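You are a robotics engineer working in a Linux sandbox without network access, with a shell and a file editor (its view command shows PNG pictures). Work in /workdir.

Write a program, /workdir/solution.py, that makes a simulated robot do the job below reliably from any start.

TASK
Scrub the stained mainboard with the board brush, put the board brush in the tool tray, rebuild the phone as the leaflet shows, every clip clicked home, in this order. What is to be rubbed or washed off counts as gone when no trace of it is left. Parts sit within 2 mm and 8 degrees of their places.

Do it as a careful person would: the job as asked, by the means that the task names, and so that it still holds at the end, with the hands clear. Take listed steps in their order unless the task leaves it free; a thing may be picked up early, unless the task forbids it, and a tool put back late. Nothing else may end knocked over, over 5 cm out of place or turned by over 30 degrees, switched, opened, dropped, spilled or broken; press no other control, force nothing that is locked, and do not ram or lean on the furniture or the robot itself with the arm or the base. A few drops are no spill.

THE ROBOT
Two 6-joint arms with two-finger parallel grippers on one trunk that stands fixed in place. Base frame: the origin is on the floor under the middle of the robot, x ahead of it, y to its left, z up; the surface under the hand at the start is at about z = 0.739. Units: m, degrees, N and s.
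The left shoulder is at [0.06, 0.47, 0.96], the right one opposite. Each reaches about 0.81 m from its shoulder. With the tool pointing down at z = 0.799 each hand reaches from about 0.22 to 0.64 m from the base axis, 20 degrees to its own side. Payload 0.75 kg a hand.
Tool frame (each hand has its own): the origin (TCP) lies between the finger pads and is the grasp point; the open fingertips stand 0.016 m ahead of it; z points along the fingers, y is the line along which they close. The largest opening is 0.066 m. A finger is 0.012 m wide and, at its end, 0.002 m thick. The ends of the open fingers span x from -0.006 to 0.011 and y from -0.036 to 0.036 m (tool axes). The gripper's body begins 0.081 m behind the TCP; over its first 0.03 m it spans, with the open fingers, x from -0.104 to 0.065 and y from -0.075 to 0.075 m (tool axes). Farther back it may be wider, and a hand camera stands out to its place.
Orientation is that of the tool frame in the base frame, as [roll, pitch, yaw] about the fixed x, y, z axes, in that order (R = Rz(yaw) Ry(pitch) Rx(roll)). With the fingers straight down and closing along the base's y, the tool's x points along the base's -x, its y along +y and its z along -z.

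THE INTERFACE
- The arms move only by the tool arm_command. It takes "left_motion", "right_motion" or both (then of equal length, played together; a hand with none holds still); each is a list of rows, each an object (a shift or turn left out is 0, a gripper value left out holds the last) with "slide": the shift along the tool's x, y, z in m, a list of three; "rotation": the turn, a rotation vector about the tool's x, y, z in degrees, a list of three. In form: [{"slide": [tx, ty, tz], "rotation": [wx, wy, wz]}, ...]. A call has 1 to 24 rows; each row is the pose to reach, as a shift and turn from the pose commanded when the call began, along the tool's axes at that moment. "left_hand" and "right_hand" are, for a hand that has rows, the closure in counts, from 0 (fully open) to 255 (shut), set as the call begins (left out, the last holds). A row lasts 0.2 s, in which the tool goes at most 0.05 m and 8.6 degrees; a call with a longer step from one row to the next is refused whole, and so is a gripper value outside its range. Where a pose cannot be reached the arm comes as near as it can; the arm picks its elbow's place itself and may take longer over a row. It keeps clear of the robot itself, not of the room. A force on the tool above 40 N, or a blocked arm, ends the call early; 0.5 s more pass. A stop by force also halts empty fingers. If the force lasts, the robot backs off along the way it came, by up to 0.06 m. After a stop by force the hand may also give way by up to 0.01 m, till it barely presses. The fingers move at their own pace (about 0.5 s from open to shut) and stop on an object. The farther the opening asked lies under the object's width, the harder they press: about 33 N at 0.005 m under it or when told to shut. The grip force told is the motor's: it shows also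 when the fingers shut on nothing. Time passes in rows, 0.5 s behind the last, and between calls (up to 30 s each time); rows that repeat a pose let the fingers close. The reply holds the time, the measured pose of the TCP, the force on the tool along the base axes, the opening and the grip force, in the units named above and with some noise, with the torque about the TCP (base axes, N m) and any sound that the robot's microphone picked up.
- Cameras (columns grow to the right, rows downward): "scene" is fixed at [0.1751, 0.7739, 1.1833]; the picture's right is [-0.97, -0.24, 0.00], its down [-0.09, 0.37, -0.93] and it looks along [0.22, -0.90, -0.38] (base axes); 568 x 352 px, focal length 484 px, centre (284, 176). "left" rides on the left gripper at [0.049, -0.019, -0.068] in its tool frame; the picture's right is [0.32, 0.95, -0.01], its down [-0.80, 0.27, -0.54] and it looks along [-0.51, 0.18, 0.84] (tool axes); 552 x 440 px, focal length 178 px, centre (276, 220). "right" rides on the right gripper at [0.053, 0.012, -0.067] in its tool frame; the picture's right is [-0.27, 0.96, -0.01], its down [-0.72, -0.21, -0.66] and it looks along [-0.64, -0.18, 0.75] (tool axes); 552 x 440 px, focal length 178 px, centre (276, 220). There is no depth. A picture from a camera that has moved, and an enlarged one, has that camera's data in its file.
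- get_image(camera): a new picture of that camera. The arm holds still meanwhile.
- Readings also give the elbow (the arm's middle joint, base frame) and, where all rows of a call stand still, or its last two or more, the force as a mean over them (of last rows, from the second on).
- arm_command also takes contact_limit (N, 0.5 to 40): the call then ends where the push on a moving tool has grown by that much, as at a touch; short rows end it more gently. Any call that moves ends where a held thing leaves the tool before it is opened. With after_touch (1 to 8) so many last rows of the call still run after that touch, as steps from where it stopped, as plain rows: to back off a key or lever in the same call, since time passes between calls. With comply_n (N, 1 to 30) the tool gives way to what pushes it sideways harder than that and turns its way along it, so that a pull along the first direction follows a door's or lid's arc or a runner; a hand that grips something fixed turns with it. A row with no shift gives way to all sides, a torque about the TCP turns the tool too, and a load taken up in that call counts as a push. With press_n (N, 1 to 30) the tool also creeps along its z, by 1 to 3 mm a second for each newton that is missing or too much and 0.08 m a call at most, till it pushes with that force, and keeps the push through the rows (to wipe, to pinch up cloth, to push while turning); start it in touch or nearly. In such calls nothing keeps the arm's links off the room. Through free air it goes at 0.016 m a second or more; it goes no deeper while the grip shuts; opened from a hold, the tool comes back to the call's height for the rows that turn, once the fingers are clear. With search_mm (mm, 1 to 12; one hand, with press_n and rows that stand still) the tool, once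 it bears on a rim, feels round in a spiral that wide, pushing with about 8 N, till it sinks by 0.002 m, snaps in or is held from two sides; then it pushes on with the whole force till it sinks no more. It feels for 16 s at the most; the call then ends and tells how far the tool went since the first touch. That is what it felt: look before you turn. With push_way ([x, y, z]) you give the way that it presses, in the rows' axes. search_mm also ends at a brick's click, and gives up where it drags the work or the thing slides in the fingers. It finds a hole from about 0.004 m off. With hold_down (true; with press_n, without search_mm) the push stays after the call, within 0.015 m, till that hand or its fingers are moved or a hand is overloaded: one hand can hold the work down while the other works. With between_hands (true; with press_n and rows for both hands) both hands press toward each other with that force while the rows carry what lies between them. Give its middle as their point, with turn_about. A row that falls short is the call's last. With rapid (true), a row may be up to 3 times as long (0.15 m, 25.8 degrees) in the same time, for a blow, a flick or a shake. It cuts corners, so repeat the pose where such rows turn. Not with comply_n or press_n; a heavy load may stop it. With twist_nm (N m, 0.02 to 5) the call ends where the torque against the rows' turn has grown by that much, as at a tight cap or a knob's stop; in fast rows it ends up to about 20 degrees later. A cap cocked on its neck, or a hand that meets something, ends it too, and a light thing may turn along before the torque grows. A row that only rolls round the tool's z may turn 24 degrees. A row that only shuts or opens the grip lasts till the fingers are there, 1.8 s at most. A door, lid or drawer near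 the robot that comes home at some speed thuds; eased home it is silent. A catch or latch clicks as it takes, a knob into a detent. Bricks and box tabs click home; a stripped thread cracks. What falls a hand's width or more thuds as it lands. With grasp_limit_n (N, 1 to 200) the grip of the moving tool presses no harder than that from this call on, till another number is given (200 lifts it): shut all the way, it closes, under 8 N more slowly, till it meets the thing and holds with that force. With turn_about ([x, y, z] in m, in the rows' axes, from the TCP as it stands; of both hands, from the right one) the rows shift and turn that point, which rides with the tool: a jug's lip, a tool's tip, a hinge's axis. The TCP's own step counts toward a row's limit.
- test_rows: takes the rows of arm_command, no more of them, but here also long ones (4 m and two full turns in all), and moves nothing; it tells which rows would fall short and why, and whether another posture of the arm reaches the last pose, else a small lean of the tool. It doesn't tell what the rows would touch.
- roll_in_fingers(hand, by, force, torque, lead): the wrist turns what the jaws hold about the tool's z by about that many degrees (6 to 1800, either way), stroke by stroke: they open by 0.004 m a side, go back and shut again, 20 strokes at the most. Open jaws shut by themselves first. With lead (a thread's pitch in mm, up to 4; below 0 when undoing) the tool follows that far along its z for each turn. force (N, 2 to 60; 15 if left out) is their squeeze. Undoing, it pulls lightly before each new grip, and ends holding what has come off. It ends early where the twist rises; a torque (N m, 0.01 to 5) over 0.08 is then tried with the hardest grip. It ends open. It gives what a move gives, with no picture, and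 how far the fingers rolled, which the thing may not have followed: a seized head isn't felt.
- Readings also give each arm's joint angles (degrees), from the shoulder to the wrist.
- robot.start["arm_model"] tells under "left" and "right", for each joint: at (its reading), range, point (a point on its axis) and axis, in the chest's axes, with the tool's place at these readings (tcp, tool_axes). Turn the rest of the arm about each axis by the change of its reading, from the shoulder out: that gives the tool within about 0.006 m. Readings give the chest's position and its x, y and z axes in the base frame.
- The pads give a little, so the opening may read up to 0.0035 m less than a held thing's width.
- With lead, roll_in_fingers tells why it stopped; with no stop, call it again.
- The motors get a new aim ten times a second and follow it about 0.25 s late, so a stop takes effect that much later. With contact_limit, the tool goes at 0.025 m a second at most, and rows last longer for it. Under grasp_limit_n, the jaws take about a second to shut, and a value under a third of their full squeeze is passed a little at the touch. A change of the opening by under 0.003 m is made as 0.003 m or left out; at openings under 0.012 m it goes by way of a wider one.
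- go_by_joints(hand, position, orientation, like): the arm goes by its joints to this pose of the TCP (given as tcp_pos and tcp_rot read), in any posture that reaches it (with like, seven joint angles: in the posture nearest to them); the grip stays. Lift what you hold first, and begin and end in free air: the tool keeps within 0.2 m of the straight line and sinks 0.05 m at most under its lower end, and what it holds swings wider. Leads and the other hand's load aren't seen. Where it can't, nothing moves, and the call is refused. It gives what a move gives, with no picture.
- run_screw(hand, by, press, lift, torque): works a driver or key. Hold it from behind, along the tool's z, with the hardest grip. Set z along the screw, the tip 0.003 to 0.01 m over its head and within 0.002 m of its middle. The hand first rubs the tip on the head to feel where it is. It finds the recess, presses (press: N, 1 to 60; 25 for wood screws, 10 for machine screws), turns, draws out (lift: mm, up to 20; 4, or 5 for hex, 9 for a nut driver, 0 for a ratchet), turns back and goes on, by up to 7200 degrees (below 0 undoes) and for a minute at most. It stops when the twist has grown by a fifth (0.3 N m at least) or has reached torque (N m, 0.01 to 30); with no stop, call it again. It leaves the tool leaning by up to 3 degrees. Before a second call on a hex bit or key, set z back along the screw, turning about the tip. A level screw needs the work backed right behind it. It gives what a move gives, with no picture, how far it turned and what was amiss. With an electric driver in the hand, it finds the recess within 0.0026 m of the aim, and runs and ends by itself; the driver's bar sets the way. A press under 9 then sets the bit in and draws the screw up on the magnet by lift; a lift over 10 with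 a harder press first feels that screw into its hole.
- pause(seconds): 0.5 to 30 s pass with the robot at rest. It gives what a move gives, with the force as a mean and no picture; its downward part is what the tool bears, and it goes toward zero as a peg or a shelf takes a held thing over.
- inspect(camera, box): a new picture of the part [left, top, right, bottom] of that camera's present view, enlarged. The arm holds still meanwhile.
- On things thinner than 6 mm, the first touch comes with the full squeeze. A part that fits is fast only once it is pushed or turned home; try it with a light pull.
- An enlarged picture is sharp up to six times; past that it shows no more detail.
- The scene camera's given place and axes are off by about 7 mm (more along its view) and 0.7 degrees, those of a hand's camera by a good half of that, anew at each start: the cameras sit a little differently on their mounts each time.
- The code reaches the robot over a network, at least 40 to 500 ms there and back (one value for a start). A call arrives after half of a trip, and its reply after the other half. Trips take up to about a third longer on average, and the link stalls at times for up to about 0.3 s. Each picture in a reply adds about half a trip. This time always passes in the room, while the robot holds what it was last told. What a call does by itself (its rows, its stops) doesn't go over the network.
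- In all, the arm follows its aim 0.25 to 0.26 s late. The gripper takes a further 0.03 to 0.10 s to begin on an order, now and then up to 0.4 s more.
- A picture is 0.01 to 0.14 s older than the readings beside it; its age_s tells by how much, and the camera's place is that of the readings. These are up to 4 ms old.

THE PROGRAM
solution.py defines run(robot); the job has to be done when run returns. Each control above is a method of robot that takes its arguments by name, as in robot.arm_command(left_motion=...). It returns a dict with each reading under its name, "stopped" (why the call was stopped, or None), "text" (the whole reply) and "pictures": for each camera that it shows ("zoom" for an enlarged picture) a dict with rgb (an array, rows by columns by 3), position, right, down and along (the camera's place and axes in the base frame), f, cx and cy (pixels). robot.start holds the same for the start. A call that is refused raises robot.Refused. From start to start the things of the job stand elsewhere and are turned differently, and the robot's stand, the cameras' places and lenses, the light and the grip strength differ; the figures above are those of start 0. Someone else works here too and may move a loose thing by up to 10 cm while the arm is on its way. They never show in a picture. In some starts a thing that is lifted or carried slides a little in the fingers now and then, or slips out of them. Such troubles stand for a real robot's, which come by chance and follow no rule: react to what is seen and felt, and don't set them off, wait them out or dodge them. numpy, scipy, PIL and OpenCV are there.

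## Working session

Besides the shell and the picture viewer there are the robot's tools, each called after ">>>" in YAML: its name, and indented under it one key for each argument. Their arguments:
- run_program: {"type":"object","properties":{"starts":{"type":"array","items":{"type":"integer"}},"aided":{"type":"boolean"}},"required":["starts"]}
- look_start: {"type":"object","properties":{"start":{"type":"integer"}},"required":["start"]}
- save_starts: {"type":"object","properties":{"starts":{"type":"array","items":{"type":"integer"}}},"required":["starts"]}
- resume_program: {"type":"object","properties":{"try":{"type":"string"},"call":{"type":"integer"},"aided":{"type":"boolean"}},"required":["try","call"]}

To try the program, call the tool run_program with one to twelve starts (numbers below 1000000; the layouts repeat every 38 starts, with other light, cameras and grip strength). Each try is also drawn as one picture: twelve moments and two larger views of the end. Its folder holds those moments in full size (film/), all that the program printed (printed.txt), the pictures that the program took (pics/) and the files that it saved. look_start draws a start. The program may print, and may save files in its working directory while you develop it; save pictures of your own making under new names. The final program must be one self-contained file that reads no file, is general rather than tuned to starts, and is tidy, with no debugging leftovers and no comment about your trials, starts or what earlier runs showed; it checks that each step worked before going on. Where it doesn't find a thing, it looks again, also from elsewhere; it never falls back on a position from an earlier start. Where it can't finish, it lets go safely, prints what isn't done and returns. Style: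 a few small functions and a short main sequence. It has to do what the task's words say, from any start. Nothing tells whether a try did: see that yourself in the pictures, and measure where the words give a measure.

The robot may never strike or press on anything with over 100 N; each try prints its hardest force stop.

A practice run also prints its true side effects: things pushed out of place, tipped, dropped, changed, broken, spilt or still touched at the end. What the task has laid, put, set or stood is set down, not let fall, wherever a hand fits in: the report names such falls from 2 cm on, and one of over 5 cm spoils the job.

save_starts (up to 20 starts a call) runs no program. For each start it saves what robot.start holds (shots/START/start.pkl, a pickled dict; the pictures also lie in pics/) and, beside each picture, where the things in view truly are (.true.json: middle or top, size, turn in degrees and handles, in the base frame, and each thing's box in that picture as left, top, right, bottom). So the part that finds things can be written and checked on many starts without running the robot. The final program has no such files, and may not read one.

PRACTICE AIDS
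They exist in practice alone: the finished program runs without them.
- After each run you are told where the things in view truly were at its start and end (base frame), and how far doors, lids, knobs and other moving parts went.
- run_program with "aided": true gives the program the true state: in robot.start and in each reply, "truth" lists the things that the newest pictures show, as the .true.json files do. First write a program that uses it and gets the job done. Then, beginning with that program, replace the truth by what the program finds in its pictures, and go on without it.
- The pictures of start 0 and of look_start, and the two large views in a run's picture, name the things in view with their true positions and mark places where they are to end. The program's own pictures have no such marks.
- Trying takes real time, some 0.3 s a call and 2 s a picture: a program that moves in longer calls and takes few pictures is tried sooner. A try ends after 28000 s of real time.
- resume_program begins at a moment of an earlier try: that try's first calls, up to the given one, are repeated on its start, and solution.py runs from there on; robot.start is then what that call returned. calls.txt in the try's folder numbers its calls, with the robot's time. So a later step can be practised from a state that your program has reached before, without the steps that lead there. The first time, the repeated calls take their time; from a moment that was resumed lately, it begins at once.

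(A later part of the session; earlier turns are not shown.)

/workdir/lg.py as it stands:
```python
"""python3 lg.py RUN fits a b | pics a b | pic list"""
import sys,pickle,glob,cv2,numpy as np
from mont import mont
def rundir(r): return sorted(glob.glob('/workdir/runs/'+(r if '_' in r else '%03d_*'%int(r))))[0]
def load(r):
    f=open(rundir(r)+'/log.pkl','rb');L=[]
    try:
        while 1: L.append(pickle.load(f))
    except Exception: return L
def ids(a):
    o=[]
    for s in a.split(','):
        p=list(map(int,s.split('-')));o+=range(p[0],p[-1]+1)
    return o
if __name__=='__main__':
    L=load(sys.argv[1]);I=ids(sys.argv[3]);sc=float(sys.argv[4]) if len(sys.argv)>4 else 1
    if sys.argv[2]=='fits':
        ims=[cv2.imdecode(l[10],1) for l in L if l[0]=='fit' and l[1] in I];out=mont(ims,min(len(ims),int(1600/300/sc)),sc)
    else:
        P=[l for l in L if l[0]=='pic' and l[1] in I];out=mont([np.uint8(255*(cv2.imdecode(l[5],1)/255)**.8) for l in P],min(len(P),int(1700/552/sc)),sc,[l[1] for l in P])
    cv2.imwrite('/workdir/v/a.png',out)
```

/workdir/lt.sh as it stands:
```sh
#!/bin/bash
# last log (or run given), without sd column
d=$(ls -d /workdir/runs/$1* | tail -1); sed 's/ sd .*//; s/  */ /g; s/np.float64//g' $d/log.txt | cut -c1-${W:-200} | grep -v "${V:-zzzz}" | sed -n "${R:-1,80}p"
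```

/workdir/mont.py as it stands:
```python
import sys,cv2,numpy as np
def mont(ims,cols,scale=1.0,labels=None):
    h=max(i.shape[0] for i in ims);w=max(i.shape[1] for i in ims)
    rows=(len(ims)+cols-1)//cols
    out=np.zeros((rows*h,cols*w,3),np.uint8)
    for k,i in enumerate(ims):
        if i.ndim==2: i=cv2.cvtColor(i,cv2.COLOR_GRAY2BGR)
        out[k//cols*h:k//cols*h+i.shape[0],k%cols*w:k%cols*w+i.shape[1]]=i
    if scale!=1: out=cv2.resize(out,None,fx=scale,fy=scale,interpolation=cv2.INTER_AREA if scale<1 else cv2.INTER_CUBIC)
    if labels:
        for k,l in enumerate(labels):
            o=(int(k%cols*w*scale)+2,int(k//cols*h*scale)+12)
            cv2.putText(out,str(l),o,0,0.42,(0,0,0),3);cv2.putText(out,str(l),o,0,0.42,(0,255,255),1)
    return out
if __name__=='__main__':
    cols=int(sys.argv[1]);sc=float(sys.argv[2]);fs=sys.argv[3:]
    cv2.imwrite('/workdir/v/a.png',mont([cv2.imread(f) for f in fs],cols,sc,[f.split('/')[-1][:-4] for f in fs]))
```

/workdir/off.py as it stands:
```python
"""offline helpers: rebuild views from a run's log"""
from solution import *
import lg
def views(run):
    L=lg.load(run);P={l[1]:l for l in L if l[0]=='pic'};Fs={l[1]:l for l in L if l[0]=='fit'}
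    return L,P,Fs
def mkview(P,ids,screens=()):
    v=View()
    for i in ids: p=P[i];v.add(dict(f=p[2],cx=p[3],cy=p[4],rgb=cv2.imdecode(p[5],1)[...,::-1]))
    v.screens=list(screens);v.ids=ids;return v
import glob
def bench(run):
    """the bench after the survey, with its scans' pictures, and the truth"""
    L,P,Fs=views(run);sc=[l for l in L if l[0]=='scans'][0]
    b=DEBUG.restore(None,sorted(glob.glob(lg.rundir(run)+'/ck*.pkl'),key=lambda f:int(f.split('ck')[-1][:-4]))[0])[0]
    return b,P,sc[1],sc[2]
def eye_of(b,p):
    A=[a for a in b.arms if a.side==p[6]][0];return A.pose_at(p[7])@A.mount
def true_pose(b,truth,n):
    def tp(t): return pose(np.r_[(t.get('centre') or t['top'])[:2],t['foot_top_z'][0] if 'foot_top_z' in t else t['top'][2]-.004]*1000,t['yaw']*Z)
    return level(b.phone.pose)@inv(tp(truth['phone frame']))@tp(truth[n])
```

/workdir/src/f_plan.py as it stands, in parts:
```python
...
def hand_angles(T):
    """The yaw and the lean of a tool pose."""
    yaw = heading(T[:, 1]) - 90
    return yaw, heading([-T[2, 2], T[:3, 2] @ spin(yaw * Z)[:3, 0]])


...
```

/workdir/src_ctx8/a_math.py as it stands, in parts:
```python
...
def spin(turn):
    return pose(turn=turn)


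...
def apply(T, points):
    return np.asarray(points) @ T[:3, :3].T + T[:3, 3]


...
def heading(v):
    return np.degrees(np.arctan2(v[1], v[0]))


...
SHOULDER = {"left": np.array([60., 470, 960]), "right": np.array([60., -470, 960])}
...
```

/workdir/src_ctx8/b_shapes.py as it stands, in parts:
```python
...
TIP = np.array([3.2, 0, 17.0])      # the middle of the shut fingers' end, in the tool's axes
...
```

```bash
cd /workdir; cat > sm.sh <<'EOF'
#!/bin/bash
# sm.sh RUNprefix [pattern]: short summary
for d in /workdir/runs/$1*; do echo "== ${d##*/}"; grep -h "${2:-CHECKP\|TROUBLE\|MISFIT\|OFFSET\|height\|Error\|Lost\|pop}" $d/log.txt | sed 's/  */ /g; s/CHECKPOINT/CK/; s/\[ /[/g; s/ \]/]/g; s/\. / /g; s/ camera//; s/stained //' | cut -c1-${W:-130}; done
EOF
chmod +x sm.sh; for s in 73 45 39 41; do ./sm.sh 039_start$s; done
```

```text
== 039_start73
[182 258s] CK 2 selfie cpu 31
[219 325s] OFFSET [-1.3 0.06 0.]
[280 402s] MISFIT 41 selfie q 0.60 [0.2 -0.6 1.2 -5.6 -3.3 0.9] [-66.8 6.3 4 180.] tilt 0
[298 434s] height 0.2 True
[298 434s] CK 3 coin motor cpu 38
[335 490s] OFFSET [-0.43 1.23 0.]
[375 550s] MISFIT 61 coin motor q 0.54 [0.7 -0.5 0.2 -3.6 -7.3 0.7] [-66.9 -23.7 3 -174.] tilt 7
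[397 588s] height 0.4 True
[409 608s] MISFIT 67 coin motor q 0.48 [-0.3 0.2 -0.1 9.3 2.4 1.9] [-66.9 -23.7 3 -175.] tilt 0
[409 608s] CK 4 earpiece cpu 44
[451 677s] OFFSET [-0.15 1.29 0.]
[485 727s] MISFIT 85 earpiece q 0.66 [0.5 1.8 0.5 7.5 -5.8 -2.3] [-66.2 -5.7 3 -3.] tilt 9
[513 771s] height 0.2 True
[525 792s] MISFIT 91 earpiece q 0.67 [0.6 1.3 0.4 7.3 -4.7 -0.9] [-66.3 -6.7 3 -1.] tilt 9
[543 824s] height 0.2 True
[555 844s] MISFIT 97 earpiece q 0.71 [0.1 -0.1 -0.3 0.1 -6.7 -0.1] [-67.3 -7.7 3 -0.] tilt 0
[555 844s] CK 5 wide cpu 54
[586 906s] OFFSET [1.29 -0.12 0.]
[706 1044s] TROUBLE stopped in row 1 (right hand): the force on the tool passed its limit at 40 N (the readings are from after the
[779 1162s] OFFSET [0 0 0.]
[825 1225s] MISFIT 138 wide q 0.65 [0.3 -0.4 0.8 -2.4 -1.1 0.4] [-47.2 22.7 4 180.] tilt 0
[851 1267s] height 0.6 True
[851 1267s] CK 10 flat battery cpu 78
[888 1332s] OFFSET [0.24 1.28 0.]
[930 1391s] MISFIT 158 flat battery q 0.92 [0.8 0.5 0.3 0.4 -0.7 0.] [14.2 4.5 3 -0.] tilt 0
[946 1419s] height 0.0 True
[958 1440s] MISFIT 164 flat battery q 0.93 [0.3 0.1 0.1 0.5 -0.5 0.1] [13.2 5.5 3 -0.] tilt 0
[958 1440s] CK end
== 039_start45
[170 195s] CK 2 selfie cpu 23
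[203 245s] OFFSET [-1.17 -0.58 0.]
[243 297s] MISFIT 35 selfie q 0.50 [0.4 -0.3 1.5 -2.3 -8.5 -0.6] [-67.9 5.4 4 -91.] tilt 0
[272 337s] TROUBLE stopped in row 2 (right hand): the force on the tool passed its limit at 40 N (the readings are from after the 
 raise Lost(f"the {item.name} is nowhere to be seen")
<run_path>.Lost: the selfie is nowhere to be seen
== 039_start39
[169 204s] CK 2 selfie cpu 24
[199 255s] TROUBLE the fingers missed the selfie
[227 294s] OFFSET [-1.3 -0.01 0.]
[288 366s] MISFIT 44 selfie q 0.48 [-1.2 0.3 3.1 -0.2 3.6 -0.1] [-68.8 7.1 5 -90.] tilt 7
[317 406s] height -0.3 False
[329 427s] MISFIT 50 selfie q 0.56 [0.4 -0.1 0.8 -2.4 -0.1 0.] [-66.7 7.7 5 -89.] tilt 0
[374 486s] height -1.7 False
[386 507s] MISFIT 56 selfie q 0.59 [0.4 -0.2 0.5 0.4 -1.1 2.] [-66.9 6.7 5 -88.] tilt 0
[411 543s] height 0.2 True
[411 543s] CK 3 coin motor cpu 37
[439 585s] TROUBLE the fingers missed the coin motor
[468 624s] OFFSET [-1.26 -0.32 0.]
[530 696s] MISFIT 83 coin motor q 0.25 [-0.7 -1.2 1 5.7 -0.1 0.2] [-67.6 -20.6 2 -6.] tilt 90
[530 696s] TROUBLE the coin motor is not to be seen at its seat
[533 702s] CK 4 earpiece cpu 43
[566 749s] OFFSET [0.85 0.98 0.]
[629 823s] MISFIT 103 earpiece q 0.64 [0.4 0.1 -0.3 1.2 -3.4 0.4] [-66.3 -7.6 3 0.] tilt 0
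[650 855s] height -0.0 True
[662 875s] MISFIT 109 earpiece q 0.66 [0.2 0.2 -0.3 2 0.1 0.4] [-66.3 -7.6 3 0.] tilt 0
[662 875s] CK 5 wide cpu 50
[733 997s] OFFSET [-0.45 1.22 0.]
[790 1066s] MISFIT 133 wide q 0.67 [0.6 -0.2 1 -0.7 -2 -0.2] [-47 21.5 5 -2.] tilt 0
[807 1094s] height -0.2 True
[807 1094s] CK 10 flat battery cpu 68
[847 1156s] OFFSET [-1.14 -0.62 0.]
[896 1219s] MISFIT 153 flat battery q 0.92 [0.3 -0.5 0.5 0.1 -0 -0.2] [13.8 3.7 3 -1.] tilt 0
[914 1247s] height -0.1 True
[926 1267s] MISFIT 159 flat battery q 0.81 [0.3 0.7 1 -2.1 -0.1 -0.1] [13 4.8 3 -1.] tilt 0
[926 1267s] CK end
== 039_start41
[169 210s] CK 2 selfie cpu 24
[243 330s] OFFSET [1.25 -0.37 0.]
[322 418s] MISFIT 47 selfie q 0.55 [2.1 -0.3 1.5 0.1 -5.9 -0.6] [-66.1 6 4 88.] tilt 7
[367 482s] height -2.8 False
[383 507s] MISFIT 53 selfie q 0.60 [-0.2 -0.3 1.1 -1.2 -0.8 1.3] [-66.9 6.6 4 92.] tilt 0
[409 545s] height -3.2 False
[426 570s] MISFIT 59 selfie q 0.56 [0.4 -0.3 1.6 -3 -1.2 3.5] [-66.9 6.6 4 99.] tilt 2
[456 614s] height -3.5 True
[456 614s] CK 3 coin motor cpu 39
[498 675s] OFFSET [0.15 -1.29 0.]
[560 751s] MISFIT 79 coin motor q 0.52 [0.3 -2.9 1.3 -19.7 0.4 -0.6] [-66 -26.2 3 -103.] tilt 21
[580 782s] height -3.1 True
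[594 804s] MISFIT 85 coin motor q 0.50 [-0.4 -4 1.3 -17.4 3.2 -0.7] [-66.6 -27 3 -103.] tilt 21
[616 837s] height -3.2 True
[630 859s] MISFIT 91 coin motor q 0.28 [3.1 1.4 -2.4 12.8 3.7 0.2] [-71.1 -21.3 1 -118.] tilt 61
[630 859s] TROUBLE the coin motor is not to be seen at its seat
[652 904s] TROUBLE the coin motor is not where it was
[655 909s] CK 4 earpiece cpu 60
[740 1037s] OFFSET [0.91 0.92 0.]
[741 1042s] TROUBLE stopped in row 7 (right hand): the held thing left the tool; the commanded pose is now the measured one
[800 1130s] TROUBLE stopped in row 1 (right hand): the force on the tool passed its limit at 40 N (the readings are from after the
[803 1134s] CK 5 wide cpu 78
[846 1207s] OFFSET [0.6 -1.15 0.]
[892 1266s] MISFIT 132 wide q 0.60 [0.2 0.2 1 -1.7 -0.9 -1.6] [-47.4 23.3 4 -2.] tilt 0
[925 1313s] height 0.4 False
[941 1336s] MISFIT 138 wide q 0.69 [-0.2 0.1 1 0.9 -1.8 1.6] [-48.5 21.7 4 1.] tilt 0
[970 1380s] height 0.1 True
[970 1380s] CK 10 flat battery cpu 96
[1010 1442s] OFFSET [0.76 -1.06 0.]
[1096 1542s] MISFIT 162 flat battery q 0.81 [-1.3 -3.6 3.8 -0.2 -2.9 -0.] [11.2 1.8 5 0.] tilt 0
[1117 1574s] height 0.7 True
[1129 1594s] MISFIT 168 flat battery q 0.86 [-1.6 0.2 1.3 0.6 0.3 -0.1] [11.3 5.4 3 0.] tilt 2
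[1147 1623s] height -0.1 True
[1159 1643s] MISFIT 174 flat battery q 0.92 [0.7 -0.5 -0.7 0.1 -0.4 0.] [13.5 5 3 0.] tilt 0
[1159 1643s] CK end
```

```bash
cd /workdir; for s in 38 46 48; do ./sm.sh 039_start$s; done
```

```text
== 039_start38
[170 180s] CK 7 mainboard cpu 23
[212 244s] TROUBLE the fingers missed the mainboard
[242 285s] TROUBLE the fingers missed the mainboard
[245 290s] CK 9 charging board cpu 34
[324 400s] OFFSET [0 1.3 0.]
[409 486s] MISFIT 56 charging board q 0.63 [0.6 1.5 1.2 4.8 -1.1 0.2] [63.3 -13.1 3 0.] tilt 4
[435 519s] height -0.0 True
[447 537s] MISFIT 62 charging board q 0.69 [0 -0.3 -0 -0.1 -0 0.2] [62.4 -15.1 3 0.] tilt 0
[447 537s] CK 11 link ribbon cpu 50
[480 584s] OFFSET [-0 -0 0.]
[554 655s] MISFIT 84 link ribbon q 0.92 [0.1 -0.2 1.4 0.2 -0 -0.] [26.1 -29.1 7 0.] tilt 0
[570 678s] height -0.2 True
[582 696s] MISFIT 90 link ribbon q 0.92 [0.1 0.1 0.2 -0.5 -0.1 -0.] [25.5 -28.3 6 0.] tilt 0
[582 696s] CK 12 board shield cpu 59
[614 749s] OFFSET [1.19 -0.53 0.]
[732 863s] MISFIT 114 board shield q 0.91 [-0.4 -0 1 0.5 -0.3 -1.5] [-42 -0.6 8 -1.] tilt 0
[759 897s] height 0.2 True
[771 915s] MISFIT 120 board shield q 0.91 [-0.1 -0.1 0.1 0.5 -0.2 -1.2] [-42 -0.6 7 -1.] tilt 0
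[771 915s] CK 13 fingerprint sensor cpu 75
[807 961s] OFFSET [0.66 -1.12 0.]
[863 1023s] MISFIT 140 fingerprint sensor q 0.56 [1.9 -1.3 1.4 -8.5 -0 2.7] [-33.6 -1.4 9 112.] tilt 0
[899 1068s] height -0.4 False
[911 1086s] MISFIT 146 fingerprint sensor q 0.40 [0.9 -0.7 2.7 12.9 6.2 1.4] [-42.7 6.6 8 118.] tilt 0
[966 1150s] height -2.1 False
[978 1168s] MISFIT 152 fingerprint sensor q 0.59 [-0.3 -1.4 3.2 9.6 4.5 -1.6] [-46.7 8.5 8 114.] tilt 0
[1024 1223s] height -2.0 False
[1036 1241s] MISFIT 158 fingerprint sensor q 0.48 [-0.4 -1.4 3.2 5.1 4.9 -0.8] [-48.2 8.6 8 114.] tilt 0
[1066 1278s] height -2.2 False
[1078 1296s] MISFIT 164 fingerprint sensor q 0.57 [-0.4 -1.4 3.6 6.6 4.8 -0.8] [-48.2 8.6 8 114.] tilt 0
[1132 1359s] height -1.9 False
[1144 1377s] MISFIT 170 fingerprint sensor q 0.61 [-0.5 -1.4 4.2 -0.6 4.6 0.3] [-48.2 8.6 8 114.] tilt 0
[1183 1424s] height -1.8 False
[1195 1442s] MISFIT 176 fingerprint sensor q 0.61 [-0.3 -1.5 4.2 6.5 4.4 -0.6] [-48.2 8.6 8 114.] tilt 0
[1224 1479s] height -2.0 False
[1236 1497s] MISFIT 182 fingerprint sensor q 0.61 [-0.5 -1.3 4 -2.2 3.8 0.5] [-46.7 8.5 8 114.] tilt 0
[1272 1542s] height -2.1 False
[1272 1542s] TROUBLE the fingerprint sensor does not go home
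[1310 1585s] OFFSET [0 0 0.]
[1347 1626s] MISFIT 203 fingerprint sensor q 0.79 [0.2 0 1.4 0.4 -1 -0.5] [-36.2 0.3 9 162.] tilt 0
[1367 1653s] height -0.0 True
[1379 1671s] MISFIT 209 fingerprint sensor q 0.78 [-0 -0.3 0.6 0.6 -0.2 -0.3] [-36.2 0.3 8 162.] tilt 0
[1379 1671s] CK 14 back cover cpu 104
== 039_start46
[169 175s] CK 7 mainboard cpu 24
[204 227s] OFFSET [1.08 -0.73 0.]
[309 327s] MISFIT 37 mainboard q 0.70 [-0.3 0.2 0.1 -0.2 -0.1 0.3] [-30 0.5 3 -0.] tilt 0
[327 352s] height -0.3 True
[339 370s] MISFIT 43 mainboard q 0.72 [-0.2 0.2 0.1 -0.2 0.2 -0.] [-30 0.5 3 -0.] tilt 0
[339 370s] CK 9 charging board cpu 37
[380 429s] OFFSET [1.15 0.61 0.]
[461 511s] MISFIT 63 charging board q 0.75 [-0.9 2.1 1.5 4.6 -0.1 -0.2] [61.8 -13.1 3 -1.] tilt 5
[482 540s] height 0.2 True
[494 558s] MISFIT 69 charging board q 0.59 [-0.2 -0.3 0.3 -0.4 -1.5 0.4] [62.7 -15.1 3 -0.] tilt 0
[494 558s] CK 11 link ribbon cpu 50
[528 607s] OFFSET [-0 0 0.]
[565 649s] MISFIT 87 link ribbon q 0.86 [0.5 0.4 1.2 0.6 0 -0.] [26.5 -28.5 8 180.] tilt 0
[582 674s] height 0.3 True
[594 693s] MISFIT 93 link ribbon q 0.88 [0.2 0.1 0.1 0.7 0.3 -0.1] [25.5 -28.4 6 180.] tilt 0
[594 693s] CK 12 board shield cpu 59
[667 798s] OFFSET [1.19 -0.52 0.]
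[841 956s] MISFIT 123 board shield q 0.44 [-0.2 1.4 2.2 2.1 -1 3.4] [-42 0.7 7 13.] tilt 3
[866 987s] height -0.2 True
[878 1005s] MISFIT 129 board shield q 0.80 [0.1 -0.1 0.1 0.6 0.9 10.8] [-43 0.8 7 10.] tilt 0
[926 1063s] height -0.4 True
[938 1081s] MISFIT 135 board shield q 0.80 [0 -0.1 0.1 0.4 -0.3 10.8] [-42 0.7 7 10.] tilt 0
[991 1143s] height -0.3 True
[1003 1161s] MISFIT 141 board shield q 0.80 [0.1 -0.1 0.1 0.3 -0.3 10.8] [-42 -0.3 7 10.] tilt 0
[1044 1213s] TROUBLE stopped in row 2 (left hand): the force on the tool passed its limit at 40 N (the readings are from after the
[1059 1235s] MISFIT 147 board shield q 0.80 [0.1 -0.1 0.1 0.3 -0.3 10.8] [-42 -0.3 7 10.] tilt 0
[1084 1267s] height -0.9 True
[1096 1285s] MISFIT 153 board shield q 0.81 [0.1 -0.1 0.1 0.3 -0.3 10.8] [-42 0.7 7 10.] tilt 0
[1130 1326s] height -0.7 True
[1142 1344s] MISFIT 159 board shield q 0.81 [0.1 -0.1 0.2 0.3 -0.3 10.8] [-42 -0.3 7 10.] tilt 0
[1172 1381s] height -1.1 True
[1184 1399s] MISFIT 165 board shield q 0.80 [0.1 -0.1 0.1 0.3 -0.2 10.8] [-42 0.7 7 10.] tilt 0
[1209 1432s] height -1.0 True
[1221 1450s] MISFIT 171 board shield q 0.80 [0.1 -0.1 0.2 0.3 -0.2 10.8] [-42 0.7 7 10.] tilt 0
[1245 1481s] height -0.7 True
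[1257 1500s] MISFIT 177 board shield q 0.80 [0.1 -0.1 0.1 0.3 -0.3 10.8] [-43 0.8 7 10.] tilt 0
[1283 1533s] TROUBLE stopped in row 2 (left hand): the force on the tool passed its limit at 40 N (the readings are from after the
[1286 1536s] CK 13 fingerprint sensor cpu 96
== 039_start48
[170 226s] CK 7 mainboard cpu 24
[215 306s] OFFSET [-0.99 0.84 0.]
[301 414s] MISFIT 39 mainboard q 0.67 [0 -0 0.2 -0.4 -1 0.8] [-29.4 0.1 3 0.] tilt 0
[335 465s] height -0.3 True
[347 488s] MISFIT 45 mainboard q 0.67 [0.1 -0.3 -0.3 0.6 0 0.2] [-29.6 -0.9 3 0.] tilt 0
[347 488s] CK 9 charging board cpu 38
[432 628s] OFFSET [-1.07 -0.74 0.]
[468 681s] MISFIT 69 charging board q 0.68 [-0.7 -0.7 -0.1 -0.5 0.4 0.2] [62.2 -16 3 0.] tilt 0
[487 712s] height 0.2 True
[499 732s] MISFIT 75 charging board q 0.71 [-0.8 -0.3 -0 -0.3 -0.4 0.1] [62.3 -15.1 3 0.] tilt 0
[499 732s] CK 11 link ribbon cpu 53
[532 790s] OFFSET [-0 -0 0.]
[590 863s] MISFIT 95 link ribbon q 0.92 [-0 -0 1.3 -0.2 0.4 0.] [25.4 -28.8 7 0.] tilt 0
[609 895s] height -0.5 True
[621 915s] MISFIT 101 link ribbon q 0.88 [-0.3 0.2 0.1 1.4 1 -0.1] [26.5 -28 6 0.] tilt 0
[621 915s] CK 12 board shield cpu 63
[660 981s] OFFSET [-0 -0 0.]
[724 1066s] MISFIT 121 board shield q 0.83 [-0.3 0.1 1.1 -0.2 -0.6 -0.1] [-42.6 0.4 7 0.] tilt 0
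[745 1100s] height -0.6 True
[757 1122s] MISFIT 127 board shield q 0.83 [0 -0.1 0.1 0.2 -0.1 -0.8] [-42.6 0.4 6 -1.] tilt 0
[757 1122s] CK 13 fingerprint sensor cpu 77
[799 1185s] OFFSET [-0 -0 0.]
[840 1244s] MISFIT 145 fingerprint sensor q 0.74 [0.4 0.2 1.5 -0.3 0.1 -0.6] [-35.3 1.2 9 -36.] tilt 0
[859 1277s] height -0.5 True
[871 1300s] MISFIT 151 fingerprint sensor q 0.68 [0 0 0.3 2.5 -7.1 0.1] [-35.5 0.2 8 -35.] tilt 0
[871 1300s] CK 14 back cover cpu 84
[909 1363s] OFFSET [0.18 -1.29 0.]
[1054 1533s] MISFIT 175 back cover q 0.84 [0.1 -0.3 -0.8 0 -0.1 0.] [2.8 -1.5 9 -1.] tilt 0
[1077 1569s] height -2.1 True
[1089 1591s] MISFIT 181 back cover q 0.85 [-1 -0.3 -1.7 0.2 0.2 -0.] [0 0 8 0.] tilt 0
[1089 1591s] CK 15 bezel cpu 98
```

```bash
cd /workdir; W=170 R=1,75 V="INSPECT\|drag \[" ./lt.sh 039_start41 | cut -c1-150 | sed -n '1,22p;30,75p'
```

```text
[9 7s] phone? 0.5344637 [ 521.73 -38.17 748.6 0. -0. -139.2 ]
[12 14s] fit 1 pic 6 r phone frame q 0.70 s 1.0 [ 7.78 0.29 6.1 1.17 -1.37 -1.34]
[16 23s] fit 2 pic 8 r fingers held q 0.82 s 1.9 [-0.44 3.32 2.82 0.1 0.13 -0.27]
[19 26s] fit 3 pic 10 r fingers held q 0.83 s 1.5 [-0.09 0.07 0.11 0.13 -0.03 0.06]
[21 28s] fit 4 pic 11 r fingers held q 0.79 s 0.6 [-0.02 0.03 0.03 0.1 0. 0.07]
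[25 32s] fit 5 pic 13 r phone frame q 0.69 s 1.4 [ 0.64 0.44 0.2 0.14 0. -0.01]
[29 39s] fit 6 pic 15 r phone frame q 0.73 s 2.1 [ 0.54 0.19 0.11 -0.24 0.16 -0. ]
[34 49s] fit 7 pic 17 r phone frame q 0.73 s 1.9 [-0.8 -0.2 -0.42 0.07 -0.07 -0.01]
[38 56s] fit 8 pic 19 r phone frame q 0.69 s 2.0 [-1.5 0.54 -1.21 0.41 0.17 -0.28]
[42 61s] fit 9 pic 21 r phone frame q 0.68 s 1.4 [-0.2 0.28 -0.43 -0.01 0.07 -0.02]
[42 61s] cal [-0.04 0.04 -0.19 -0.02 -0.97 3.57 -0.02 0.26 0.31 0.3 -0.53 -0.09 -3.83 1.16 -1.88 -0.28 0.18 0.36] 749.9281593598491 [ 522.15 -41.39 76
[49 74s] fit 10 pic 23 l fingers held q 0.96 s 1.6 [-1.4 -1.33 -3.27 -0.1 -0.07 0.24]
[52 76s] fit 11 pic 25 l fingers held q 0.86 s 1.3 [-0.08 -0.03 0.09 -0.08 0.02 -0.03]
[54 79s] fit 12 pic 26 l fingers held q 0.87 s 0.4 [-0. -0.02 0.01 -0.05 -0.03 -0.04]
[58 82s] fit 13 pic 28 l phone frame q 0.73 s 3.1 [ 6.7 5.76 2.36 1.72 3.1 -1.61]
[62 93s] fit 14 pic 30 l phone frame q 0.75 s 1.9 [ 0.28 0.32 0.58 -0.07 0.1 0.01]
[67 104s] fit 15 pic 32 l phone frame q 0.72 s 1.2 [-0.31 -0.11 -0.11 -0.06 -0.07 0. ]
[71 111s] fit 16 pic 34 l phone frame q 0.72 s 1.5 [-0.54 0.59 -0.31 0.08 0.08 0.03]
[75 115s] fit 17 pic 36 l phone frame q 0.74 s 1.1 [ 0.23 0.07 -0.39 0.02 -0.01 -0.02]
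[75 115s] cal [-1.46 0.12 -0.17 2.72 2.07 0.5 0.22 -0.52 0.16 1.3 1.49 1.17 1.83 -2.4 2.05 0.11 -0.01 -0.26] 748.8279264602729 [ 516. -38.02 768.8 0. 
[169 210s] CHECKPOINT 2 selfie camera cpu 24
[191 246s] plan selfie camera left STOP [-3. 10.] [45. 10.] 7.85 cost 3.7
[207 273s] fit 24 pic 115 l selfie camera held q 0.66 s 2.0 [-0.41 0.19 -0.58 -0.04 -0.16 -0.05]
[208 275s] opening 7.0 of 7.8, rose 19.5
[210 280s] steer 1 from [ 3.53 1.74 1.5 0.05 -0.74 0.11] to [-0.38 0.26 1.48 -0.39 0.31 0.16] q [ 52. 56. 56. -14. 67. 99.]
[219 293s] plan selfie camera right direct [45. 35.] [37. 35.] 7.85 cost 2.0
[225 307s] fit 26 pic 118 r selfie camera q 0.69 s 1.1 [-1.24 -2.46 -0.7 -0.01 0.03 0.32]
[228 311s] fit 27 pic 119 r selfie camera q 0.71 s 1.0 [ 1.68 -1.24 -0.27 -0.01 -0.02 -0.27]
[232 315s] fit 28 pic 120 r selfie camera q 0.57 s 1.6 [ 0.63 -1.64 0.93 -0.05 0.01 0.09]
[233 319s] steer 1 from [-0.43 -0.34 -2.46 0.21 0.06 -0.1 ] to [-0.11 0.38 -0.21 0.45 -0.05 -0.21] q [ 56. 54. 66. -15. 27. 20.]
[237 323s] fit 29 pic 121 r selfie camera q 0.62 s 1.7 [ 0.46 -1.89 0.92 -0.04 0.02 0.15]
[237 323s] before [-0.31 -0.15 -1.66 0.05 0.32 0.11] [-3.7 -5.8 4.9]
[240 326s] fit 30 pic 122 r selfie camera held q 0.62 s 4.7 [-0.19 -0.77 1.3 0.67 -0.35 -0.24]
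[241 330s] opening 6.9 of 7.8, rose 18.2
[243 330s] load 0.68 0.70
[243 330s] fit 31 pic 123 r selfie camera held q 0.68 s 0.8 [-0.02 -0.29 -0.07 0.44 -0.02 0.01]
[243 330s] OFFSET [ 1.25 -0.37 0. ]
[247 334s] fit 32 pic 125 r phone frame q 0.66 s 0.9 [-0.67 0.52 -0. 0. -0.12 -0.09]
[251 339s] fit 33 pic 127 r phone frame q 0.73 s 0.8 [-0.07 0.07 -0.14 0.05 0.02 0.02]
[255 343s] load 0.73 0.74
[255 343s] fit 34 pic 129 r selfie camera held q 0.73 s 0.3 [ 0.01 -0.08 -0.07 -0.03 -0.1 -0.11]
[255 343s] fit 35 pic 129 r phone frame q 0.63 s 0.9 [-0.03 -0.07 0.08 0.01 0.07 0.04]
[264 355s] steer 9 from [ 0.53 -2.41 -2.72 -0.11 -0.06 -0.08] to [-0.03 -0.3 0.26 0.49 0.21 -0.04] q [43. 60. 49. -8. 36. 9.]
[267 355s] load 0.68 0.74
[267 355s] fit 36 pic 131 r selfie camera held q 0.68 s 0.3 [-0.01 0.03 0.03 -0.18 -0.03 -0.02]
[267 355s] fit 37 pic 131 r phone frame q 0.63 s 0.7 [ 0.12 0.12 0.04 0.01 -0.02 -0.01]
[267 355s] hover [-0.01 0.7 2.28 -0.19 0.48 -0.08] [-5.2 -5.7 0. ]
[270 360s] steer 3 from [ 0.7 -0.06 0.82 0.5 0.15 0.08] to [-0.09 0.18 0.22 0.66 0.42 0. ] q [43. 60. 49. -9. 36. 9.]
[272 360s] load 0.67 0.59
[272 360s] fit 38 pic 133 r selfie camera held q 0.67 s 0.4 [-0.02 -0.29 -0.11 0.01 -0.03 -0.02]
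[272 360s] fit 39 pic 133 r phone frame q 0.63 s 0.4 [ 0.06 0.02 -0.02 -0.01 -0.01 -0.01]
[272 360s] hover [-0.29 -0.4 2.93 -0.52 0.58 -0.04] [ 4.6 4.4 -0.4]
[282 371s] steer 10 from [-0.37 0.33 0.17 0.62 0.46 0.04] to [-0.13 0.17 0.32 0.55 0.4 0.12] q [43. 60. 49. -9. 36. 9.]
[284 371s] load 0.68 0.68
[284 371s] fit 40 pic 135 r selfie camera held q 0.68 s 0.3 [-0.01 -0.22 -0.11 -0.04 -0.04 -0.02]
[284 371s] fit 41 pic 135 r phone frame q 0.63 s 0.3 [-0.02 0.02 -0.05 0. 0.01 -0.02]
[284 371s] hover [-0.17 -0.3 2.81 -0.52 0.46 -0.13] [ 3.5 2.6 -0.3]
[301 390s] steer 17 from [-0.28 0.2 0.29 0.51 0.47 0.13] to [-0.08 -0.19 0.24 0.47 0.56 0.02] q [43. 60. 49. -9. 36. 9.]
[303 390s] load 0.67 0.70
[303 390s] fit 42 pic 137 r selfie camera held q 0.67 s 0.4 [-0.03 -0.28 -0.13 0. -0.01 0.02]
[303 390s] fit 43 pic 137 r phone frame q 0.63 s 0.9 [ 0.07 -0.18 -0.03 -0.02 0. 0.08]
[303 390s] hover [-0.19 -0.23 2.88 -0.62 0.4 -0.1 ] [ 2.5 1. -0.8]
[311 400s] fit 44 pic 139 r phone frame q 0.66 s 1.6 [ 0.58 -0.22 -0.39 0.04 -0.17 -0.03]
[317 409s] fit 45 pic 141 r phone frame q 0.63 s 1.0 [-0.48 0.09 -0.14 -0.02 0.02 0.03]
[322 418s] fit 46 pic 143 r phone frame q 0.58 s 1.4 [-0.16 -0.19 0.19 -0.05 -0.05 0.07]
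[322 418s] MISFIT 47 selfie camera q 0.55 [ 2.1 -0.3 1.5 0.1 -5.9 -0.6] [-66.1 6. 4. 88. ] tilt 7
[327 429s] fit 48 pic 145 r phone frame q 0.67 s 1.5 [ 0.1 0.46 0.19 -0. -0.01 -0.05]
[331 433s] fit 49 pic 147 r phone frame q 0.67 s 1.5 [ 0.32 0.11 -0.07 -0. -0.05 -0. ]
```

```bash
cd /workdir; python3 lg.py 039_start41 fits 2-4,10-12 1.7; grep -h "fingers held" runs/039*/log.txt | awk '{printf "%s%s ", $11, (NR%6?"":"\n")}'; grep -h "touch\|press" runs/039_start41/log.txt | cut -c1-140 | sed 's/  */ /g'
```

```text
0.95 0.88 0.89 0.95 0.90 0.90
 0.77 0.85 0.82 0.89 0.84 0.94
 0.84 0.84 0.91 0.94 0.87 0.87
 0.82 0.83 0.79 0.96 0.86 0.87
 0.95 0.83 0.92 0.95 0.87 0.87
 0.92 0.84 0.90 0.92 0.86 0.88
 0.76 0.83 0.89 0.95 0.90 0.87
 0.89 0.83 0.81 0.95 0.87 0.91
 0.78 0.86 0.83 0.95 0.86 0.91
 0.96 0.77 0.91 0.97 0.84 0.83
 0.90 0.81 0.91 0.96 0.87 0.81
 0.94 0.75 0.52 0.95 0.90 0.87
 [346 458s] touch [-0.63 -0.89 0.36] 0.0 askew 1.8
[365 479s] press [36. 39.] [-1.07 -6.31 -3.37] 7:-2.6/10 12:-3.4/14 17:-3.5/17 22:-3.5/21 27:-3.4/20 32:-3.3/25 37:-3.4/28 42:-3.4/31
[400 534s] touch [ 0.22 -0.09 1.47] 0.0 askew 0.3
[407 542s] press [36. 39.] [-2.13 -4.55 -4.39] 7:-0.1/8 12:-4.8/11 17:-4.8/14 22:-4.3/17 27:-4.4/22
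[445 600s] touch [ 0.43 -0.31 1.79] 0.0 askew 0.9
[454 611s] press [36. 40.] [-4.31 -5.71 -4.97] 7:-0.2/8 12:-0.1/13 17:-0.3/16 22:-4.0/23C 27:-5.0/27C
[574 774s] touch [-0.07 -0.65 1.19] 0.0 askew 2.5
[578 779s] press [-38. 30.] [-0.14 -0.17 -0.3 ] 7:-0.3/9
[610 829s] touch [0.16 0.4 1.27] 0.0 askew 3.5
[614 834s] press [-39. 30.] [-0.34 -0.06 -0.74] 7:-0.1/8 12:-0.7/10
[917 1303s] touch [ 0.35 -0.92 1.21] 0.8 askew 0.4
[923 1310s] press [35. 32.] [-3.04 -2.86 -0.82] 7:-0.4/12 12:-0.4/15 17:-0.4/19 22:-0.3/24 27:-0.2/28 32:-0.8/34
[960 1366s] touch [-0.05 -0.43 0.3 ] 0.0 askew 0.4
[968 1376s] press [37. 30.] [-1.36 -1.82 -0.3 ] 7:-0.1/12 12:-0.2/16 17:-0.3/19 22:-0.3/23 27:-0.3/27 32:-0.3/32
[1111 1566s] touch [-0.13 -0.45 1.29] 39.9 askew 3.3
[1115 1571s] press [36. 15.] [-0.08 -0.05 -0.49] 7:-0.5/9 12:-0.5/14
[1142 1617s] touch [-0.05 0.1 1.32] 40.300000000000004 askew 1.4
[1145 1620s] press [36. 16.] [ 0.12 -0.23 -0.25] 7:-0.2/10
```

View /workdir/v/a.png

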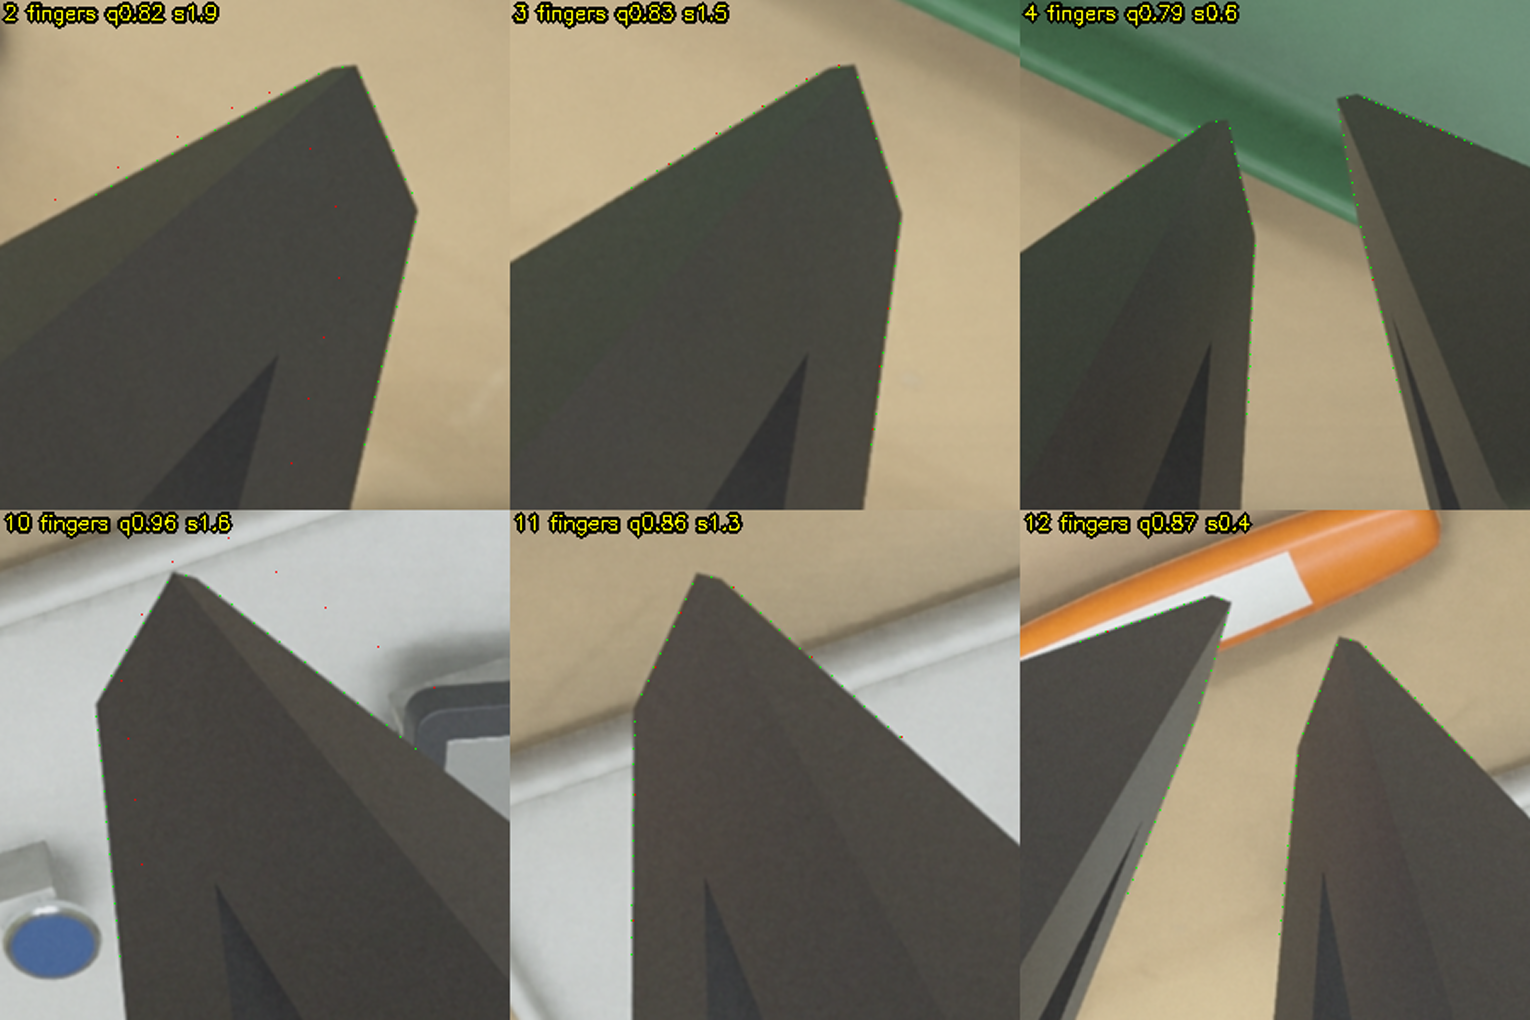

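```bash
cd /workdir; cat > t20.py <<'EOF'
"""moves: tip relative to first (radial, tangential, z), lead, force"""
from off import *
import sys
L=lg.load(sys.argv[1]);I=lg.ids(sys.argv[2]);p0=None;last=-9
for l in L:
    if l[0]=='move' and l[1] in I:
        _,n,side,cmd,q,F,T,t,M,o,sq=l;tip=apply(T,TIP)
        if n>last+6: p0=tip;u=spin(heading(tip-SHOULDER[side])*Z)[:3,:3];print('--',side,np.round(tip,1),np.round(hand_angles(T)),np.round(q))
        last=n
        print(n,*['%.1f'%v for v in (tip-p0)@u],'| lead',*['%.1f'%v for v in cmd-q],'| F',*['%.0f'%v for v in F@u],'| %.1f'%o)
EOF
python3 t20.py 039_start41 345-360,399-404,444-454; python3 t20.py 039_start38 875-892; grep -h "touch\|dragged" runs/039_start38/log.txt | sed -n 1,8p
```

```text
-- right [575.3  -2.2 782. ] [36. 40.] [ 43.  58.  55. -12.  29.  13.]
345 0.0 0.0 0.0 | lead -0.0 -0.4 -0.8 0.2 -0.6 -0.1 | F -2 -0 6 | 0.0
346 -0.5 0.5 -0.9 | lead 0.0 -0.2 -0.2 -0.4 0.2 0.3 | F -7 0 7 | 0.0
347 -0.1 0.2 -0.3 | lead -0.5 0.3 -1.3 0.6 -0.1 -0.8 | F -25 0 11 | 0.0
348 0.0 0.2 -0.4 | lead -0.6 0.1 -1.0 0.1 -0.8 -0.5 | F -26 1 9 | 0.0
349 0.2 0.3 -0.3 | lead -0.6 0.0 -0.9 -0.4 -0.9 0.3 | F -25 1 11 | 0.0
350 0.3 0.2 -0.2 | lead -0.7 -0.0 -0.9 -0.2 -1.1 0.0 | F -12 1 11 | 0.0
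351 0.3 0.2 -0.3 | lead -0.8 -0.0 -0.9 -0.2 -1.2 -0.1 | F -24 2 12 | 0.0
352 0.4 0.2 -0.3 | lead -0.9 -0.1 -0.9 -0.2 -1.4 0.2 | F -33 1 12 | 0.0
353 0.5 0.3 -0.2 | lead -1.0 -0.1 -0.9 0.1 -1.5 -0.4 | F -19 2 12 | 0.0
354 0.4 0.3 -0.1 | lead -1.2 -0.1 -0.9 0.2 -1.6 -0.4 | F -28 2 13 | 0.0
355 0.5 0.2 -0.2 | lead -1.2 -0.2 -0.9 -0.0 -1.8 -0.3 | F -35 2 12 | 0.0
356 0.7 0.5 -0.2 | lead -1.3 -0.2 -0.6 -0.2 -1.7 0.1 | F -15 4 13 | 0.0
357 -0.5 0.3 -0.7 | lead -0.0 -0.2 -0.2 0.2 -0.2 -0.2 | F -15 0 8 | 0.0
358 -3.4 -0.5 -3.4 | lead 0.1 0.4 0.3 0.2 0.2 0.3 | F -8 -1 10 | 0.0
359 -3.7 -2.9 -4.2 | lead 0.3 1.2 0.7 0.5 1.3 0.1 | F 0 -2 14 | 0.0
360 -4.2 -3.0 -4.2 | lead 0.4 1.9 1.3 0.8 2.0 0.0 | F 3 -1 17 | 0.0
-- right [577.4   0.8 782.7] [38. 40.] [43. 59. 52. -9. 30.  9.]
399 0.0 0.0 0.0 | lead -0.0 -0.5 -0.8 -0.1 -0.2 0.2 | F -11 -1 5 | 0.0
400 -0.7 -0.0 -0.3 | lead 0.0 -0.3 -0.1 -0.0 -0.1 0.0 | F -13 -0 6 | 0.0
401 -3.4 -2.0 -0.4 | lead -0.0 -1.9 -0.2 -0.1 0.0 0.3 | F 17 1 -4 | 0.0
402 -4.1 -2.1 -0.6 | lead 0.1 -0.1 -0.6 -0.2 0.5 0.1 | F -8 1 6 | 0.0
403 -4.4 -1.8 -0.7 | lead 0.0 0.4 0.3 0.5 1.0 -0.1 | F -2 -0 8 | 0.0
404 -8.1 -3.7 -5.3 | lead 0.2 1.0 0.6 0.7 1.2 -0.2 | F 7 1 12 | 0.0
-- right [576.7  -0.2 783. ] [40. 40.] [43. 59. 54. -6. 29.  3.]
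444 0.0 0.0 0.0 | lead -0.0 -0.6 -0.4 -0.0 -0.7 0.2 | F -13 -1 5 | 0.0
445 -0.2 -0.0 -0.2 | lead 0.0 -0.3 -0.1 -0.1 0.2 0.0 | F -9 0 5 | 0.0
446 -0.1 -0.7 -0.1 | lead 0.0 -0.1 -0.7 -0.4 0.0 0.6 | F -17 -1 6 | 0.0
447 0.2 -1.1 -0.4 | lead -0.8 -0.3 -0.7 -0.1 -0.3 0.2 | F -15 0 6 | 0.0
448 0.7 -1.8 -0.3 | lead -0.7 -0.3 -0.5 -0.4 -0.2 0.0 | F -8 1 6 | 0.0
449 0.6 -2.5 -0.5 | lead 0.1 -0.3 -0.2 -0.1 0.3 0.2 | F -9 0 6 | 0.0
450 -0.1 -2.6 -0.7 | lead 0.0 0.4 0.4 0.5 0.7 -0.1 | F 1 -0 9 | 0.0
451 -0.8 -2.4 -0.6 | lead 0.1 1.2 1.0 0.5 1.2 -0.1 | F 6 -0 13 | 0.0
452 -1.1 -2.4 -0.8 | lead 0.2 2.0 1.5 0.2 2.2 0.1 | F 5 -0 16 | 0.0
453 -5.1 -3.8 -4.5 | lead 0.3 2.7 2.1 0.5 1.9 0.0 | F -4 -1 24 | 0.0
454 -6.4 -3.9 -5.5 | lead 0.3 3.4 2.6 0.8 2.5 0.0 | F 3 -1 27 | 0.0
-- right [451.2 -51.7 781.1] [39. 12.] [47. 47. 69. -1. 52. 10.]
875 0.0 0.0 0.0 | lead -0.3 -0.4 -0.0 -0.2 -0.4 0.3 | F -0 0 4 | 20.9
876 1.1 -2.8 -4.8 | lead -0.0 -0.5 -0.5 -0.2 -0.4 0.4 | F -5 -1 2 | 0.0
877 0.6 -1.9 -9.6 | lead -0.0 -0.4 0.1 -0.3 -0.5 0.1 | F 1 0 6 | 0.0
878 1.1 -1.8 -2.2 | lead -0.0 -2.3 -1.0 -0.0 -0.3 -0.0 | F -0 0 -6 | 0.0
879 4.0 -3.5 -2.2 | lead -0.0 -0.3 -0.5 0.0 0.1 0.1 | F 2 0 3 | 0.0
880 1.4 -2.6 -5.7 | lead -0.0 -0.5 -0.6 -0.1 0.2 0.3 | F -3 0 3 | 0.0
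881 0.4 -2.3 -10.1 | lead -0.1 -0.2 -0.3 -0.0 0.1 0.1 | F 3 0 8 | 0.0
882 1.7 -2.0 -1.4 | lead -0.0 -2.1 -1.2 -0.1 0.1 0.0 | F 5 1 -6 | 0.0
883 2.6 -2.7 -5.7 | lead -0.0 -0.4 -0.8 -0.2 0.5 0.4 | F 3 1 3 | 0.0
884 2.0 -3.4 -6.4 | lead -0.0 -1.5 -0.6 0.0 0.4 0.0 | F 10 -0 -0 | 0.0
885 0.9 -3.2 -9.7 | lead -0.0 -0.1 -0.3 0.0 -0.0 0.1 | F -5 1 5 | 0.0
886 0.8 -3.3 -9.8 | lead -0.0 -0.1 -0.3 0.2 0.2 0.0 | F 0 1 6 | 0.0
887 1.2 -3.0 -9.8 | lead 0.8 -0.1 -0.9 0.3 -0.2 0.2 | F -15 -1 5 | 0.0
888 1.4 -2.4 -10.1 | lead 1.1 -0.1 0.3 0.4 -0.4 -0.3 | F 5 -2 8 | 0.0
889 2.0 -1.7 -10.1 | lead 1.4 -0.1 -0.2 0.5 -0.3 0.1 | F 7 -3 8 | 0.0
890 4.1 6.8 -9.8 | lead 1.0 -0.4 -0.5 0.2 -0.4 0.4 | F -14 -2 5 | 0.0
891 4.6 7.2 -10.1 | lead -0.1 -0.3 -0.1 0.0 0.1 -0.0 | F 3 1 8 | 0.0
892 3.6 7.2 -10.2 | lead -0.0 0.3 0.3 0.0 -0.0 0.0 | F -11 0 12 | 0.0
[428 511s] touch [0.2  0.16 1.7 ] 10.8 askew 1.4
[430 513s] dragged [-2.31 -2.47  0.53]
[566 673s] touch [-0.26  0.92  1.27] 0.0 askew 0.2
[753 890s] touch [-0.36 -0.13  1.64] 15.6 askew 0.4
[886 1054s] touch [-0.34 -0.54  0.59] 0.0 askew 2.0
[891 1059s] dragged [-5.43  9.36  0.23]
[952 1135s] touch [-1.74 -2.82 -1.35] 0.0 askew 1.2
[956 1138s] dragged [-8.37  2.93 -1.33]
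```

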